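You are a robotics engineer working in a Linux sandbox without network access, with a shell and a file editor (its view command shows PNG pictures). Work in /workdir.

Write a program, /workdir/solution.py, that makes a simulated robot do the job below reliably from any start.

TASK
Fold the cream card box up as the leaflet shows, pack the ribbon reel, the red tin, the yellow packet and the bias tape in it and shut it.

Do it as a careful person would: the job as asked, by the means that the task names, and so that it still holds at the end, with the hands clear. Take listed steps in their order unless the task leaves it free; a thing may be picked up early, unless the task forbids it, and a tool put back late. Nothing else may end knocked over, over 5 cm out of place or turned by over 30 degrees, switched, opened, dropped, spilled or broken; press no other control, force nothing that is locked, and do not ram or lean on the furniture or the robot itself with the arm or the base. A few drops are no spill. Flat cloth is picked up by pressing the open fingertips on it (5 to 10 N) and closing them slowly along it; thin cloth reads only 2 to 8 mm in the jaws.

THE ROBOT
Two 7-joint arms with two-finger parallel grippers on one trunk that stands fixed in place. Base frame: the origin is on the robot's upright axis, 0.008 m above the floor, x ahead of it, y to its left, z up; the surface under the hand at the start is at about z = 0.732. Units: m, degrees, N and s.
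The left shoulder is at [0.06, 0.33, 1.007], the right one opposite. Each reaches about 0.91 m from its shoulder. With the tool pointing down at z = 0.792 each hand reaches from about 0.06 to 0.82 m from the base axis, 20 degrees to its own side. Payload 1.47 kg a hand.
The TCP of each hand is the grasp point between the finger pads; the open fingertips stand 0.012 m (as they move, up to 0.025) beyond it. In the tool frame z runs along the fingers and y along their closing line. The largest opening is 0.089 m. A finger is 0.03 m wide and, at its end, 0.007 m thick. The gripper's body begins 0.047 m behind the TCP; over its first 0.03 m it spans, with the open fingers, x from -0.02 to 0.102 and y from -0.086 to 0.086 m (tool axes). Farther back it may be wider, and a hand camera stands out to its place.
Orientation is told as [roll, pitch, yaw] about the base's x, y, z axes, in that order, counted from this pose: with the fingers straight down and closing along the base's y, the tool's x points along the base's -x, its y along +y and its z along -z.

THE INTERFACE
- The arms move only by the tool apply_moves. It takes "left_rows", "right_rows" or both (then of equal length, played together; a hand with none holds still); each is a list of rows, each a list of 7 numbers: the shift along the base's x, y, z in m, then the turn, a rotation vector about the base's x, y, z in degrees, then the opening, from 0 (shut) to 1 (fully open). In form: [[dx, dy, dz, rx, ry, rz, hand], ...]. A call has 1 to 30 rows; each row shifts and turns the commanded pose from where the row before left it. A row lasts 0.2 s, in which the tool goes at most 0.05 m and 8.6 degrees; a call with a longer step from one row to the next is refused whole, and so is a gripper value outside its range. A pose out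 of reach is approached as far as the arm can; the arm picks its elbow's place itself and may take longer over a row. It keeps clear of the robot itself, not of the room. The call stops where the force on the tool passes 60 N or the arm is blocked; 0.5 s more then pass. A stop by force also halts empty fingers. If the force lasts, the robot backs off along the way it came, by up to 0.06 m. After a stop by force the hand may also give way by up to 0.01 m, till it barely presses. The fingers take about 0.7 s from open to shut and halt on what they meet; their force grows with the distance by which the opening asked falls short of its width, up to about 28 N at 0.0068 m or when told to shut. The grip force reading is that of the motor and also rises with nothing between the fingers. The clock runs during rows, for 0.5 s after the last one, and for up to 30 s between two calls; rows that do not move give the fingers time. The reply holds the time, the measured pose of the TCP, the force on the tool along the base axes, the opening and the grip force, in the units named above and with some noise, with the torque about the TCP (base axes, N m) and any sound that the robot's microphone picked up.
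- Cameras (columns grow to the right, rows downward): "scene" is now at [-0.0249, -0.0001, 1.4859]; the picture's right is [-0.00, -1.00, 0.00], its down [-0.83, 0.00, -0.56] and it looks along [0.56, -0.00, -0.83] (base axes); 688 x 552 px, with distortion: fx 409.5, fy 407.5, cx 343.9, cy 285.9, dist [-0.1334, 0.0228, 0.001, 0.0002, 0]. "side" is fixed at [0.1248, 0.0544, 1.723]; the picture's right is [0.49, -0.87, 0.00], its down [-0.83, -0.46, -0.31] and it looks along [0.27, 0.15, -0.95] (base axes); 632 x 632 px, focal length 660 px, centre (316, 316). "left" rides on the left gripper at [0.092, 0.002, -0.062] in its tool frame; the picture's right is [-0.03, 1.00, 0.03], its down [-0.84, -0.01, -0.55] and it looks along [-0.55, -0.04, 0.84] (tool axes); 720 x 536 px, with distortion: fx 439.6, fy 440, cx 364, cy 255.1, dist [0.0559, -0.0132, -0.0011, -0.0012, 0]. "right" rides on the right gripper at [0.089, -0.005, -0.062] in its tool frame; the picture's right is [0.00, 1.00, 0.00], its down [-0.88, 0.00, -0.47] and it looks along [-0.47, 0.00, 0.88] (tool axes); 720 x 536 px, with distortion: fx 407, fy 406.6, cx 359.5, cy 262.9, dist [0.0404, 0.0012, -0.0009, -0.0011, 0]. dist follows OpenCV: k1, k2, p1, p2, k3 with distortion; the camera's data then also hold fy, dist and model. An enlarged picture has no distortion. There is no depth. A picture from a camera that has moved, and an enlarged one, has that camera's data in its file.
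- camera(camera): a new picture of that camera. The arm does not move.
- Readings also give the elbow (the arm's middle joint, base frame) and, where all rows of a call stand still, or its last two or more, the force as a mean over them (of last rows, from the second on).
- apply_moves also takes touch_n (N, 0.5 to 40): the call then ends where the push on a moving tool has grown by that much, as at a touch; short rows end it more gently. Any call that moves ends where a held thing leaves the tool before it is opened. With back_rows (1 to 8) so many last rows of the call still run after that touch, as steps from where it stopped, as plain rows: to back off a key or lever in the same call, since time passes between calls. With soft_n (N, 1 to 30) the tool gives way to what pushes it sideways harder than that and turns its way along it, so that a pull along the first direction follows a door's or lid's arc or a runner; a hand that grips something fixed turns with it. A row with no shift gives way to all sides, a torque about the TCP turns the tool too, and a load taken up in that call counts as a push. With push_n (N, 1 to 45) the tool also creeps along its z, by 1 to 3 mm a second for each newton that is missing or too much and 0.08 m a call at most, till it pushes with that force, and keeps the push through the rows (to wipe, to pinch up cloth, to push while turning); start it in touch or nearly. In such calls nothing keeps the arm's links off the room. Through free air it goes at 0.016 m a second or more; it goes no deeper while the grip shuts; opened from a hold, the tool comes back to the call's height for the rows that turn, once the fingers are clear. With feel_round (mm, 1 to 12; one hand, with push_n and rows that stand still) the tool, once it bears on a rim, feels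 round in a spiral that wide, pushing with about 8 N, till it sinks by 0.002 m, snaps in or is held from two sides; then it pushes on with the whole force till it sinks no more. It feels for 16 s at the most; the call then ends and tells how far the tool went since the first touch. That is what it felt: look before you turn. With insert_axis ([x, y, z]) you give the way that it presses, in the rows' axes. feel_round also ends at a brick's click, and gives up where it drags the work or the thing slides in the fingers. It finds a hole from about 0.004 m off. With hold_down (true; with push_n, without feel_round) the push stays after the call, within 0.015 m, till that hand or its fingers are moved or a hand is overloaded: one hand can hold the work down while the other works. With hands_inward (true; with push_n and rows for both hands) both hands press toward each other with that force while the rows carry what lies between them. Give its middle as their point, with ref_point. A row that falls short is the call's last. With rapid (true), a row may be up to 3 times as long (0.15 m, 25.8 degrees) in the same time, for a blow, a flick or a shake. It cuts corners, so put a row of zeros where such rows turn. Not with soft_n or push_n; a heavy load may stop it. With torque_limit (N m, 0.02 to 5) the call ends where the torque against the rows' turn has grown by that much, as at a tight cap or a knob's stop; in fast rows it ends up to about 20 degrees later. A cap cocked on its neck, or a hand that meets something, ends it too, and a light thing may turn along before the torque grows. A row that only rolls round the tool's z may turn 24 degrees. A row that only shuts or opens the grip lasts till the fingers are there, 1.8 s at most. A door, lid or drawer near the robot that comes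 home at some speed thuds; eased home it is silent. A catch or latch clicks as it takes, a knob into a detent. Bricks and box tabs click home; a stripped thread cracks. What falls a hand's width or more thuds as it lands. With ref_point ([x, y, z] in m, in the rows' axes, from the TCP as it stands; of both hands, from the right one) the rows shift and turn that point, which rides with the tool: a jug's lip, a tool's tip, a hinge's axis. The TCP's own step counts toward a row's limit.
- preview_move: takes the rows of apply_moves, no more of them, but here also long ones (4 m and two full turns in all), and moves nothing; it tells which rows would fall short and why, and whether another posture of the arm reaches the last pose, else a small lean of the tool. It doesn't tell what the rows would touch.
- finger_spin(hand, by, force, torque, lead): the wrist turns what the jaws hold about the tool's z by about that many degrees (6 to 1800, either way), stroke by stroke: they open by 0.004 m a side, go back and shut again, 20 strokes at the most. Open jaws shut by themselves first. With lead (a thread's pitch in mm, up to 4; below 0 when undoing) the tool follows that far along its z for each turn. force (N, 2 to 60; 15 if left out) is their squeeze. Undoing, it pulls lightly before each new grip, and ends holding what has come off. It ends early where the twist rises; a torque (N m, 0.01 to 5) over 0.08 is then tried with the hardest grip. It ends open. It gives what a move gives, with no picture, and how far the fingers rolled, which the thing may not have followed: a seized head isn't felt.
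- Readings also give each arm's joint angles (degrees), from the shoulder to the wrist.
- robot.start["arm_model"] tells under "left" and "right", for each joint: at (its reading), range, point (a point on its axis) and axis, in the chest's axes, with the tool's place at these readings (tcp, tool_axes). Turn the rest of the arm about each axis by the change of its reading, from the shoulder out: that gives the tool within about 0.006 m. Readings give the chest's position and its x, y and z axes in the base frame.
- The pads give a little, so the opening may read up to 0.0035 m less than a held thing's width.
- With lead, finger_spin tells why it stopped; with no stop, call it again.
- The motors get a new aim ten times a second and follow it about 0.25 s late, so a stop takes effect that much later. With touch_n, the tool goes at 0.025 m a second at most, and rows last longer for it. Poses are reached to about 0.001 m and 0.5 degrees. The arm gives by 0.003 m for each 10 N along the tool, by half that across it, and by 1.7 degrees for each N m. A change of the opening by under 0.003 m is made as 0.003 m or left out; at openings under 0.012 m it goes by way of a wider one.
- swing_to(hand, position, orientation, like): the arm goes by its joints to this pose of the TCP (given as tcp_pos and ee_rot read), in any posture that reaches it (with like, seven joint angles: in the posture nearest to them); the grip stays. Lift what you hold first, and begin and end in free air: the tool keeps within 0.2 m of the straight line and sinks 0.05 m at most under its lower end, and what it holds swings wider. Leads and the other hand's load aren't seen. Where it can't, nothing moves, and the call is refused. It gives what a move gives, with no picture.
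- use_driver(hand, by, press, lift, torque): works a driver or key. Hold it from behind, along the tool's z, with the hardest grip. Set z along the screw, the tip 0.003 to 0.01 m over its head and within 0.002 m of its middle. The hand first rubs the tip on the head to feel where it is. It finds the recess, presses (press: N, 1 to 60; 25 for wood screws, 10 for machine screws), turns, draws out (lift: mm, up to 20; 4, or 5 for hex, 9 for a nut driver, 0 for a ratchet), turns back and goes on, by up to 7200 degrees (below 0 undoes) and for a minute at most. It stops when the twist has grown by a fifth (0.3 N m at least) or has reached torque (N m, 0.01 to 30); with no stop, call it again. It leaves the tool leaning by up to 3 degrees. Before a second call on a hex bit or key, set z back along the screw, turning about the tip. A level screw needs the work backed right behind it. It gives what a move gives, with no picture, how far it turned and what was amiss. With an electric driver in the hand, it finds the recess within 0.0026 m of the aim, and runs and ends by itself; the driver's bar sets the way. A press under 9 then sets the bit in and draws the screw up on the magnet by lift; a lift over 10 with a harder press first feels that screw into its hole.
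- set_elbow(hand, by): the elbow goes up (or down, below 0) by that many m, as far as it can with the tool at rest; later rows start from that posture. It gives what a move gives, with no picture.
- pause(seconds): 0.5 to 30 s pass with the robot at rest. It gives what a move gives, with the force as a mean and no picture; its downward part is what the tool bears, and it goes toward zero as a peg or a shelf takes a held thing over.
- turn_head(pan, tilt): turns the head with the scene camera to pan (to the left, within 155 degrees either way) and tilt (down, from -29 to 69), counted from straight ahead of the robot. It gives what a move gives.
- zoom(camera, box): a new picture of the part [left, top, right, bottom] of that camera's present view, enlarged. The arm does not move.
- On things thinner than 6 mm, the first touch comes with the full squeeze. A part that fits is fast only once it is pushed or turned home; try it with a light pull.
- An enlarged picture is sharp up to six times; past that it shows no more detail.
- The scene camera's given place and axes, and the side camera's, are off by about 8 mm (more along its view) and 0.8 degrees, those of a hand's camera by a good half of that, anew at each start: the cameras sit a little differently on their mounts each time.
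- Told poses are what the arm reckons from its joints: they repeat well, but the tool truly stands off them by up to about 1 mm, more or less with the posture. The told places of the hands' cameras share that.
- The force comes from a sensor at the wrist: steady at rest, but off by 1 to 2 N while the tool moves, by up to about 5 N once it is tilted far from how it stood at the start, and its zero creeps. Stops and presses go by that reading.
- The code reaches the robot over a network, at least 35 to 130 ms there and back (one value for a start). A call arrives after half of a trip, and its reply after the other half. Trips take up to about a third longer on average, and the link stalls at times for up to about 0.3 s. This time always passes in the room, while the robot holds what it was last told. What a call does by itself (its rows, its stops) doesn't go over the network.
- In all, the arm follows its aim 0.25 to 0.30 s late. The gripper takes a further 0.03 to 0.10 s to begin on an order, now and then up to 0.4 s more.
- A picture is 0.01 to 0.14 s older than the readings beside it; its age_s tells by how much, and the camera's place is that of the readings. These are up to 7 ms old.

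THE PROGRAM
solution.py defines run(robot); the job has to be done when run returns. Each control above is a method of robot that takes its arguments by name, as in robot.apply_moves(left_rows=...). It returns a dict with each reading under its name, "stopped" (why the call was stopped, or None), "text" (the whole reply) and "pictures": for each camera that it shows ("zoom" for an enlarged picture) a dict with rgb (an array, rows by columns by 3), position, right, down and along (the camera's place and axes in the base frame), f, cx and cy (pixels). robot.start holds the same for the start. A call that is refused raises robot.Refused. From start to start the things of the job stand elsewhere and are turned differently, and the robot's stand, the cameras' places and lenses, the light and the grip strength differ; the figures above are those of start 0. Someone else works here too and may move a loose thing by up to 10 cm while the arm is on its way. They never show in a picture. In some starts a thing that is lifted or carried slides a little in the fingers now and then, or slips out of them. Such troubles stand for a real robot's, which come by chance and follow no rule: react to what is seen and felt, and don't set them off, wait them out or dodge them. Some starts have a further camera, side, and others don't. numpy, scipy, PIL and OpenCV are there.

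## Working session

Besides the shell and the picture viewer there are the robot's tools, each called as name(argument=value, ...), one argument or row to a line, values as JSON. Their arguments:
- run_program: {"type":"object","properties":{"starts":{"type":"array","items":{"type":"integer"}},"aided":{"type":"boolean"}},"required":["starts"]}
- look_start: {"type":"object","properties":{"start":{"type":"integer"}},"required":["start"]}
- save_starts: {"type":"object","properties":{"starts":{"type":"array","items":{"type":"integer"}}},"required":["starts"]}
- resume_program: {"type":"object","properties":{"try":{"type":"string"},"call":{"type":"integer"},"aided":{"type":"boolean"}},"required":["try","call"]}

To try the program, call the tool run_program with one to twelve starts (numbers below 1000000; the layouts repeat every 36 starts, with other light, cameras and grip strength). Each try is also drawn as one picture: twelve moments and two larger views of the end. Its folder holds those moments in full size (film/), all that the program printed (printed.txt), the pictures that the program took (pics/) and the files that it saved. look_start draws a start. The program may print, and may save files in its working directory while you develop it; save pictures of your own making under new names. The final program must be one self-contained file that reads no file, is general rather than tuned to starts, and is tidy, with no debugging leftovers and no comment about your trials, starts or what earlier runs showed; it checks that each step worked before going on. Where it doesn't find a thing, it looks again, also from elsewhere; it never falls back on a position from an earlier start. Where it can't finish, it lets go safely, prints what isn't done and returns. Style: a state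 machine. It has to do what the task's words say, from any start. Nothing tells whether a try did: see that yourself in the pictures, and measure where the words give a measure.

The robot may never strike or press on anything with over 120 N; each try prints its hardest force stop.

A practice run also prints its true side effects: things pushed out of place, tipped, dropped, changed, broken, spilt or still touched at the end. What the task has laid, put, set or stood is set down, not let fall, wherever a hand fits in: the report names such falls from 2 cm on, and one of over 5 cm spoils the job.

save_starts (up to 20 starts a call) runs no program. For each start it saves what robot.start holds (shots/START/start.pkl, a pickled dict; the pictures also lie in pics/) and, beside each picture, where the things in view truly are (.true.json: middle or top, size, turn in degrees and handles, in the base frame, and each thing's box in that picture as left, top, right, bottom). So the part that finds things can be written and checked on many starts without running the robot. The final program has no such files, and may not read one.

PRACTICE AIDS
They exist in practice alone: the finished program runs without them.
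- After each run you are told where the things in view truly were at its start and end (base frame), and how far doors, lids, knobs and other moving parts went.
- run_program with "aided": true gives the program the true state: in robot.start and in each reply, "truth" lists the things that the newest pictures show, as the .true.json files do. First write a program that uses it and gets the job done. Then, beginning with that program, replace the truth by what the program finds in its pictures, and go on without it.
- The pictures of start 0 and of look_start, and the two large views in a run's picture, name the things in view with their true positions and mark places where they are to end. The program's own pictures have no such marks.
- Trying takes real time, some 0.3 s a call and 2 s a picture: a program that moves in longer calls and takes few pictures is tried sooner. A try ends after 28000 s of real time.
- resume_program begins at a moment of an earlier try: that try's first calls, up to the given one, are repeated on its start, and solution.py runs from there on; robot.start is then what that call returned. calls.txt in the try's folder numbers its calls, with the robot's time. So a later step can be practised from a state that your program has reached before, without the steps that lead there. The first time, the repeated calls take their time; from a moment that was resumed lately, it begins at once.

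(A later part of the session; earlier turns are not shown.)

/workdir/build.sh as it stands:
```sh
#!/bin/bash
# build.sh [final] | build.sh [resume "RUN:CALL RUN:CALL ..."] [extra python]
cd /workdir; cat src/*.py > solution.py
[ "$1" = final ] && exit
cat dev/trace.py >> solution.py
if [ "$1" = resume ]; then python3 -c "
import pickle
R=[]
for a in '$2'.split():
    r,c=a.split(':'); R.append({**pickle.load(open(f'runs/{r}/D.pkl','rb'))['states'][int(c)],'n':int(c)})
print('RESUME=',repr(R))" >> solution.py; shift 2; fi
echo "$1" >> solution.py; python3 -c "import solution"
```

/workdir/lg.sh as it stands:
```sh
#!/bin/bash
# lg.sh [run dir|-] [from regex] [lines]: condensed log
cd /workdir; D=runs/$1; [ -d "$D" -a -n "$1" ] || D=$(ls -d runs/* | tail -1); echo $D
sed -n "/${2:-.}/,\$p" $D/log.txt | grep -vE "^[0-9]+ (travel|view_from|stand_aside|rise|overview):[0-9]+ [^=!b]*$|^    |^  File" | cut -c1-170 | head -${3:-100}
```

```bash
cd /workdir && cat src/c_arms.py; cat dev/shutfail.py; ./lg.sh 187_start1161 "== shut" 60 | head -90
```

```text
# ---------------------------------------------------------------- the arms

OPEN, SHUT = 88.9, 0.0
UPRIGHT = np.zeros(3)
SHOULDER = {LEFT: np.array([60.0, 330.0, 1007.0]), RIGHT: np.array([60.0, -330.0, 1007.0])}
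JOINT_GIVE = np.array([1.3, 0.85, 0.7, 1.15, 2.5, 2.15, 2.0]) * 1e-6
TOOL_GIVE = 0.135
MAX_OFFSET = 35
MAX_TWIST = 158
MAX_ROWS = 30


def tip_length(opening):
    """How far the fingertips stand beyond the TCP; the fingers swing on links."""
    return np.sqrt(55 ** 2 - (opening / 2 - 9) ** 2) - 30


def wrist_twist(hand, position, facing):
    """How far the hand is turned from facing away from its shoulder."""
    return wrap(facing - bearing(position - SHOULDER[hand]))


def allowed_facing(hand, position, facing):
    """The nearest facing that the wrist can take there."""
    twist = wrist_twist(hand, position, facing)
    return facing - twist + np.clip(twist, -MAX_TWIST, MAX_TWIST)


def within_reach(hand, position, reach):
    """The position, drawn toward the shoulder if it is too far off."""
    arm = (position - SHOULDER[hand]) * (1, 1, 0)
    return position - arm * max(0, 1 - reach / span(arm))


def unstretched(hand, pose):
    """The pose without any lean away from the shoulder, which costs reach."""
    away = heading(bearing(pose.position - SHOULDER[hand]))
    return pose._replace(lean=pose.lean - max(0, pose.lean @ away) * away)


class Pose(namedtuple("Pose", "position facing lean opening")):
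    """A TCP pose.  The hand's camera is on the side that it faces; lean is a
    level vector, in degrees, toward which the wrist leans over the fingers."""

    @classmethod
    def from_readings(cls, readings, hand):
        axes = Rotation.from_euler("xyz", readings[hand + "_ee_rot"], degrees=True).as_matrix()
        lean = heading(bearing(axes[:, 2])) * np.degrees(np.arctan2(span(axes[:, 2]), axes[2, 2]))
        facing = bearing(-axes[:, 0] @ turn(np.cross(UP, lean), 1))
        return cls(1000 * np.array(readings[hand + "_tcp_pos"]), facing, lean,
                   1000 * readings[hand + "_width"])

    @property
    def axes(self):
        return turn(np.cross(UP, self.lean), 1) @ turn(UP, self.facing) @ np.diag([1, -1, -1])

    def shifted(self, shift):
        return self._replace(position=self.position + shift)

    def no_lower_than(self, z):
        return self.shifted(UP * max(0, z - self.position[2]))


class Tip(namedtuple("Tip", "frame facing opening lean aside", defaults=(SHUT, UPRIGHT, 0.0))):
    """A spot level with the fingertips, aside along the closing line, guided in some frame."""

    def at(self, point, **changes):
        tip = self._replace(**changes)
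        pose = Pose(tip.frame.point(point), tip.frame.yaw + tip.facing,
                    tip.frame.vector(tip.lean), tip.opening)
        return pose.shifted(-pose.axes @ (0, tip.aside, tip_length(tip.opening)))

    def where(self, pose):
        return self.frame.local(pose.position + pose.axes @ (0, self.aside, tip_length(self.opening)))


class Arms:
    """Moves the hands along lists of poses and keeps track of what was last commanded."""

    def __init__(self, robot):
        self.robot, self.start = robot, robot.start
        self.readings = dict(robot.start)
        self.aim = {hand: self.pose(hand) for hand in HANDS}
        self.carrying = False
        self.clicks = self.cracks = 0

    def call(self, control, **arguments):
        try:
            reply = getattr(self.robot, control)(**arguments)
        except self.robot.Refused as refusal:
            raise Setback(f"{control} was refused: {refusal}") from refusal
        self.readings.update(reply)
        for hand in HANDS:
            if hand + "_mean force" in reply:
                self.readings[hand + "_force"] = reply[hand + "_mean force"]
        self.clicks += str(reply.get("heard")).count("click")
        self.cracks += str(reply.get("heard")).count("crack")
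        return reply

    def pose(self, hand):
        return Pose.from_readings(self.readings, hand)

    def force(self, hand):
        return np.array(self.readings[hand + "_force"])

    def grip(self, hand):
        return self.readings[hand + "_grasp_force"]

    def compliance(self, hand):
        """How far the hand gives way to a force, in mm/N, in the arm's present posture."""
        model = self.start["arm_model"][hand]
        turns = np.subtract(self.readings[hand + "_joint angles"], model["at"])
        frame, origin, joints = np.array(self.start["chest axes"]).T, np.zeros(3), []
        for axis, point, angle in zip(model["axis"], 1000 * np.array(model["point"]), turns):
            pivot = origin + frame @ point
            joints.append((frame @ axis, pivot))
            frame = frame @ turn(axis, angle)
            origin = pivot - frame @ point
        tcp = origin + frame @ model["tcp"] * 1000
        jacobian = np.array([np.cross(axis, tcp - pivot) for axis, pivot in joints])
        along = self.pose(hand).axes[:, 2]
        return (jacobian.T * JOINT_GIVE) @ jacobian + TOOL_GIVE * (np.eye(3) + np.outer(along, along))

    def against(self, hand, pose, force):
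        """What to command so that the hand stands at the pose while that force acts on it."""
        return pose.shifted(-self.compliance(hand) @ force)

    def bear(self, hand, force):
        """Correct the aim of a hand that presses on something, till it feels that force or slides."""
        start = self.pose(hand).position
        for _ in range(5):
            missing = force - self.force(hand)
            if np.linalg.norm(missing) < 2.5 or span(self.pose(hand).position - start) > 1.5:
                return
            goal = self.against(hand, self.aim[hand], at_most(missing, 20))
            offset = goal.position - self.pose(hand).position
            goal = goal.shifted(at_most(offset, MAX_OFFSET) - offset)
            if np.linalg.norm(goal.position - self.aim[hand].position) < 0.3:
                return
            self.move(hand, [goal], pace=5, settle=2)

    def resync(self, hand):
        self.aim[hand] = self.pose(hand)._replace(opening=self.aim[hand].opening)

    def track(self, hand, path, pace, swivel):
        """One pose for each row; turns go the way round that the wrist allows."""
        poses = [self.aim[hand]]
        for goal in path:
            start = poses[-1]
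            shift, tilt = goal.position - start.position, goal.lean - start.lean
            spin = wrap(goal.facing - start.facing)
            if abs(spin) > 30:
                twist = (wrist_twist(hand, goal.position, goal.facing)
                         - wrist_twist(hand, start.position, start.facing))
                spin = twist + wrap(spin - twist)
            rows = max(np.linalg.norm(shift) / pace, np.hypot(spin, span(tilt)) / swivel)
            for share in np.linspace(0, 1, max(1, int(np.ceil(rows - 1e-6))) + 1)[1:]:
                poses.append(Pose(start.position + share * shift, start.facing + share * spin,
                                  start.lean + share * tilt, goal.opening))
        return poses[1:]

    def rows(self, hand, poses):
        return [[*((b.position - a.position) / 1000).tolist(),
                 *Rotation.from_matrix(b.axes @ a.axes.T).as_rotvec(degrees=True).tolist(),
                 float(np.clip(b.opening / OPEN, 0, 1))]
                for a, b in zip([self.aim[hand]] + poses, poses)]

    def move_both(self, paths, pace=40, swivel=8, settle=0, **options):
        """Play the hands' paths together, then stand for some rows.  True if a touch ended it."""
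        tracks = {hand: self.track(hand, path, pace, swivel) for hand, path in paths.items()}
        count = max(map(len, tracks.values())) + settle
        tracks = {hand: track + track[-1:] * (count - len(track)) for hand, track in tracks.items()}
        rows = {hand + "_rows": self.rows(hand, track[:MAX_ROWS]) for hand, track in tracks.items()}
        reply = self.call("apply_moves", **rows, **options)
        stop = re.search(r"stopped in row (\d+)", reply["text"])
        played = min(count, int(stop[1]) if stop else MAX_ROWS)
        self.aim.update({hand: track[played - 1] for hand, track in tracks.items()})
        if reply["stopped"]:
            if self.take_stop(reply, list(paths)):
                return True
            played = min(played, count - 1)
        elif "out of reach" in reply["text"]:
            self.take_shortfall(paths)
        rest = {hand: track[played:] for hand, track in tracks.items()}
        return played < count and self.move_both(rest, pace, swivel, **options)

    def move(self, hand, path, **options):
        return self.move_both({hand: path}, **options)

    def take_stop(self, reply, moving):
        """A stop resets the commanded poses, and so also ends the other hand's press."""
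        slack = {hand: [self.aim[hand]] for hand in HANDS if hand not in moving and self.lag(hand) > 8}
        if slack:
            self.call("pause", seconds=0.5)
            slack = {hand: path for hand, path in slack.items() if self.force(hand)[2] < 12}
        for hand in moving + list(slack):
            self.resync(hand)
        touched = "as much as was asked" in reply["text"]
        if not touched and (self.carrying or "held thing left" not in reply["text"]):
            raise Setback(f"the move was stopped: {reply['stopped']}")
        if slack:
            self.move_both(slack, pace=5)
        return touched

    def take_shortfall(self, moving):
        short = [hand for hand in moving if self.lag(hand) > 15]
        for hand in moving:
            self.resync(hand)
        if short:
            raise Setback(f"the {short[0]} hand could not get there")

    def lag(self, hand):
        return np.linalg.norm(self.pose(hand).position - self.aim[hand].position)

    def rise(self, hand, z):
        self.move(hand, [self.aim[hand].no_lower_than(z)])

    def work_free(self, hand, z):
        """Draw a hand slowly up to height z, giving way to whatever bears on it."""
        for _ in range(4):
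            eased = self.pose(hand).shifted(at_most(self.force(hand) * (1, 1, 0), 6))
            self.move(hand, [eased._replace(opening=self.aim[hand].opening)], pace=5, settle=1)
            if not self.move(hand, [unstretched(hand, self.aim[hand]).no_lower_than(z)], pace=5, swivel=2, touch_n=8):
                return
        raise Setback(f"the {hand} hand is caught")

    def travel(self, hand, goal, z):
        """Go up to height z, across, and down to a goal in free air."""
        above = goal.no_lower_than(z)
        self.move(hand, [self.aim[hand].no_lower_than(z)] * 2 + [above], settle=1)
        if self.lag(hand) > 1.5:
            self.resync(hand)
        if np.linalg.norm(goal.position - self.aim[hand].position) > 0.1:
            self.move(hand, [goal], pace=20)

    def stand_aside(self, hand):
        """Swing the hand beside its shoulder, out of the head's view and with the elbow up.

        A swing strays from the straight line, so a low hand first draws up and away from the work.
        """
        side, aim = np.sign(SHOULDER[hand][1]), self.aim[hand]
        aside = np.array([280, 470 * side, 1020])
        if aim.position[2] < aside[2] - 40:
            away = aim.shifted(at_most(aside - aim.position, 150)).no_lower_than(aside[2])
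            with contextlib.suppress(Setback):
                self.move(hand, [aim.no_lower_than(TABLE_Z + 150), away], pace=30)
        self.call("swing_to", hand=hand, position=(aside / 1000).tolist(),
                  orientation=[0, 0, -90 * side], like=[-33, -44, 0, 145, 0, 79, 57])
        self.resync(hand)
import linecache
_mv2=Arms.move; _done=set()
def _finemove(self,hand,path,**o):
    f=sys._getframe(1); line=linecache.getline(f.f_code.co_filename,f.f_lineno); 
    if 'tip(-116, 76, 12)' in line and 'tuck' not in _done:
        _done.add('tuck'); print('  # MISS tuck'); return False
    r=_mv2(self,hand,path,**o)
    for k in ('90 * cos(flap)','self.astride(62), self.astride(38)'):
        if k in line and k not in _done: _done.add(k); print('  # LIE',k); raise Setback('forced '+k)
    return r
Arms.move=_finemove
runs/187_start1161
== shut call 320 t 660.1
  # sight_box 430.3,39.7,737.0,5.2 n168 share 0.94 doubt 0.9 err(-0.4,-0.7,-0.2)
325 hold:1175  r(-1.5,-66.2,64.9) w0.0 F(-3.1,-1.3,23.1)
326 bear:626  r(-1.5,-66.5,64.9) w0.0 F(-0.9,-0.2,22.3)
329 tip_lid:1765  l(-0.1,60.4,78.0) w88.8 F(0.1,1.8,0.5) B=90 L=41
330 tip_lid:1765  l(0.2,53.4,72.5) w88.8 F(0.4,1.7,0.4) L=54
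  # LIE self.astride(62), self.astride(38)
Setback in shutting the lid: forced self.astride(62), self.astride(38).
331 work_free:708  l(0.4,54.7,73.3) w88.8 F(-1.0,1.6,0.5)
332 work_free:709  l(0.7,54.6,102.0) w88.8 F(-0.5,0.3,0.2) L=41
333 let_go:1155  l(0.4,73.8,251.9) w88.8 F(0.3,-0.1,0.6) L=29
334 unload:1191  r(-1.4,-67.1,65.5) w0.0 F(-2.9,-1.4,5.3)
335 work_free:708  r(-4.3,-67.4,65.5) w0.0 F(-0.2,-0.7,1.6)
336 work_free:709  r(-4.3,-67.5,90.6) w0.0 F(-0.8,-0.3,0.7)
337 let_go:1155  r(-4.4,-87.5,240.9) w0.0 F(-0.5,-0.6,0.9) B=54
339 stand_aside:733 swing_to B=45 L=25
340 head_view:887 camera
341 head_view:890 zoom
  # sight_box 431.2,37.5,737.0,5.3 n256 share 0.62 doubt 1.9 err(-1.1,1.6,-0.3)
== shut call 341 t 702.5
342 travel:716  r(0.1,-130.0,178.9) w88.8 F(-0.9,-0.7,0.5) box(-1.1,1.6,-0.3,0.0)
  # sight_box 430.7,39.7,737.0,5.1 n156 share 0.88 doubt 1.0 err(-0.7,-0.6,-0.1)
344 travel:716  r(-0.4,-67.6,111.9) w0.0 F(-0.9,-0.5,0.8) box(-0.7,-0.6,-0.1,0.0)
346 hold:1175  r(-1.7,-67.7,64.7) w0.0 F(-2.1,-1.6,18.8)
347 bear:626  r(-1.7,-68.1,64.7) w0.0 F(-0.7,-1.4,22.3)
350 tip_lid:1765  l(0.7,61.1,78.1) w88.8 F(0.5,0.7,0.6) B=89 L=43
351 tip_lid:1765  l(0.3,54.3,72.3) w88.8 F(-0.3,1.5,0.4) L=54
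352 unload:1191  r(-0.7,-68.2,65.9) w0.0 F(-0.7,-0.7,1.3)
353 tuck_flap:1775  r(-1.0,-150.6,72.3) w0.0 F(-0.3,-0.5,0.5)
354 tuck_flap:1776  l(1.0,49.1,63.6) w88.8 F(-0.2,1.3,0.8) L=69
355 tuck_flap:1777  r(-0.3,-140.5,78.9) w0.0 F(-1.2,-0.2,1.0)
  # MISS tuck
356 tuck_flap:1780  l(0.5,47.1,54.9) w88.8 F(0.3,0.6,0.8) L=83
357 tuck_flap:1781  r(-0.8,-165.3,70.6) w0.0 F(-0.5,-0.6,0.9)
358 tuck_flap:1782  l(0.2,252.4,249.7) w88.8 F(-0.2,0.0,-0.1) L=46
361 press_lid:1787  r(-1.6,-49.8,54.8) w0.0 F(-0.5,-0.5,0.7) EBr=89 EBl=89 B=50
  # items  reel(31,35|48x48 e4) tin(-35,39|44x44 e3) packet(38,-27|57x40 e5) tape(-39,-23|61x31 e2)
Setback in shutting the lid: the lid sprang open.
365 work_free:708  l(-0.0,251.3,249.7) w88.8 F(0.2,-0.1,0.1)
366 work_free:709  l(-0.0,251.3,249.7) w88.8 F(0.2,-0.2,0.0)
367 let_go:1155  l(-0.0,271.5,249.7) w88.8 F(-0.3,-0.2,0.0)
368 work_free:708  r(-0.9,-61.1,177.7) w88.8 F(-0.7,-0.3,0.4)
369 work_free:709  r(-0.9,-61.0,177.6) w88.8 F(-0.8,-0.3,0.4)
370 let_go:1155  r(-0.8,-81.5,248.2) w88.8 F(-1.0,-0.2,0.6)
373 head_view:887 camera
374 head_view:890 zoom
  # sight_box 431.3,36.8,737.0,5.3 n233 share 0.52 doubt 1.9 err(-1.1,2.3,-0.3)
== shut call 374 t 764.9
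375 travel:716  r(-0.5,-130.8,177.4) w88.8 F(-0.1,-0.2,0.8) box(-1.1,2.3,-0.3,0.0)
  # sight_box 430.7,39.1,737.0,5.2 n153 share 0.85 doubt 0.9 err(-0.7,-0.0,-0.2)
377 travel:716  r(0.4,-68.6,110.1) w0.0 F(-0.9,-0.6,1.0) box(-0.7,-0.0,-0.2,0.0)
379 hold:1175  r(-0.9,-67.0,64.7) w0.0 F(-3.4,-1.9,20.9)
380 bear:626  r(-0.9,-67.3,64.7) w0.0 F(-1.2,-1.2,22.5)
383 tip_lid:1765  l(0.2,60.1,77.5) w88.8 F(-0.4,1.1,0.3) B=82 L=54
384 tip_lid:1765  l(0.3,55.6,77.5) w89.2 F(0.1,2.2,0.8) EBr=96 EBl=95 L=59 !touch
385 take_stop:680 pause l(0.1,55.8,76.4) w88.8 F(-0.1,0.8,-0.1) r(-1.2,-68.0,65.2) w0.0 F(-1.2,-2.0,2.5) EBr=92 EBl=92
386 take_stop:688  r(-1.3,-67.1,64.7) w0.0 F(-1.5,-1.9,25.1)
Setback in shutting the lid: the lid met something on its way down.
387 work_free:708  l(0.1,55.8,76.6) w88.8 F(0.1,0.5,0.0)
388 work_free:709  l(0.1,56.4,100.9) w88.8 F(0.0,0.4,-0.3) B=77 L=56
```

```bash
cd /workdir && ./build.sh final && python3 -c "import solution" && awk 'length>120' solution.py | wc -l && cp solution.py bak/final_v9.py && cp -r src bak/src188 && python3 -m pyflakes solution.py; grep -n "open(\|truth\|pickle\|imwrite" solution.py; md5sum solution.py; ls runs/187_start1161 runs/187_start1161/film
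```

```text
0
9349cc3ca4f7ac5f0d9dc25a68220848  solution.py
runs/187_start1161:
D.pkl
calls.txt
film
film.png
log.txt
pics
printed.txt
solution.py

runs/187_start1161/film:
00_0s.png
01_31s.png
02_67s.png
03_127s.png
04_183s.png
05_262s.png
06_364s.png
07_490s.png
08_618s.png
09_742s.png
10_811s.png
11_899s.png
python3.13: No module named pyflakes
```

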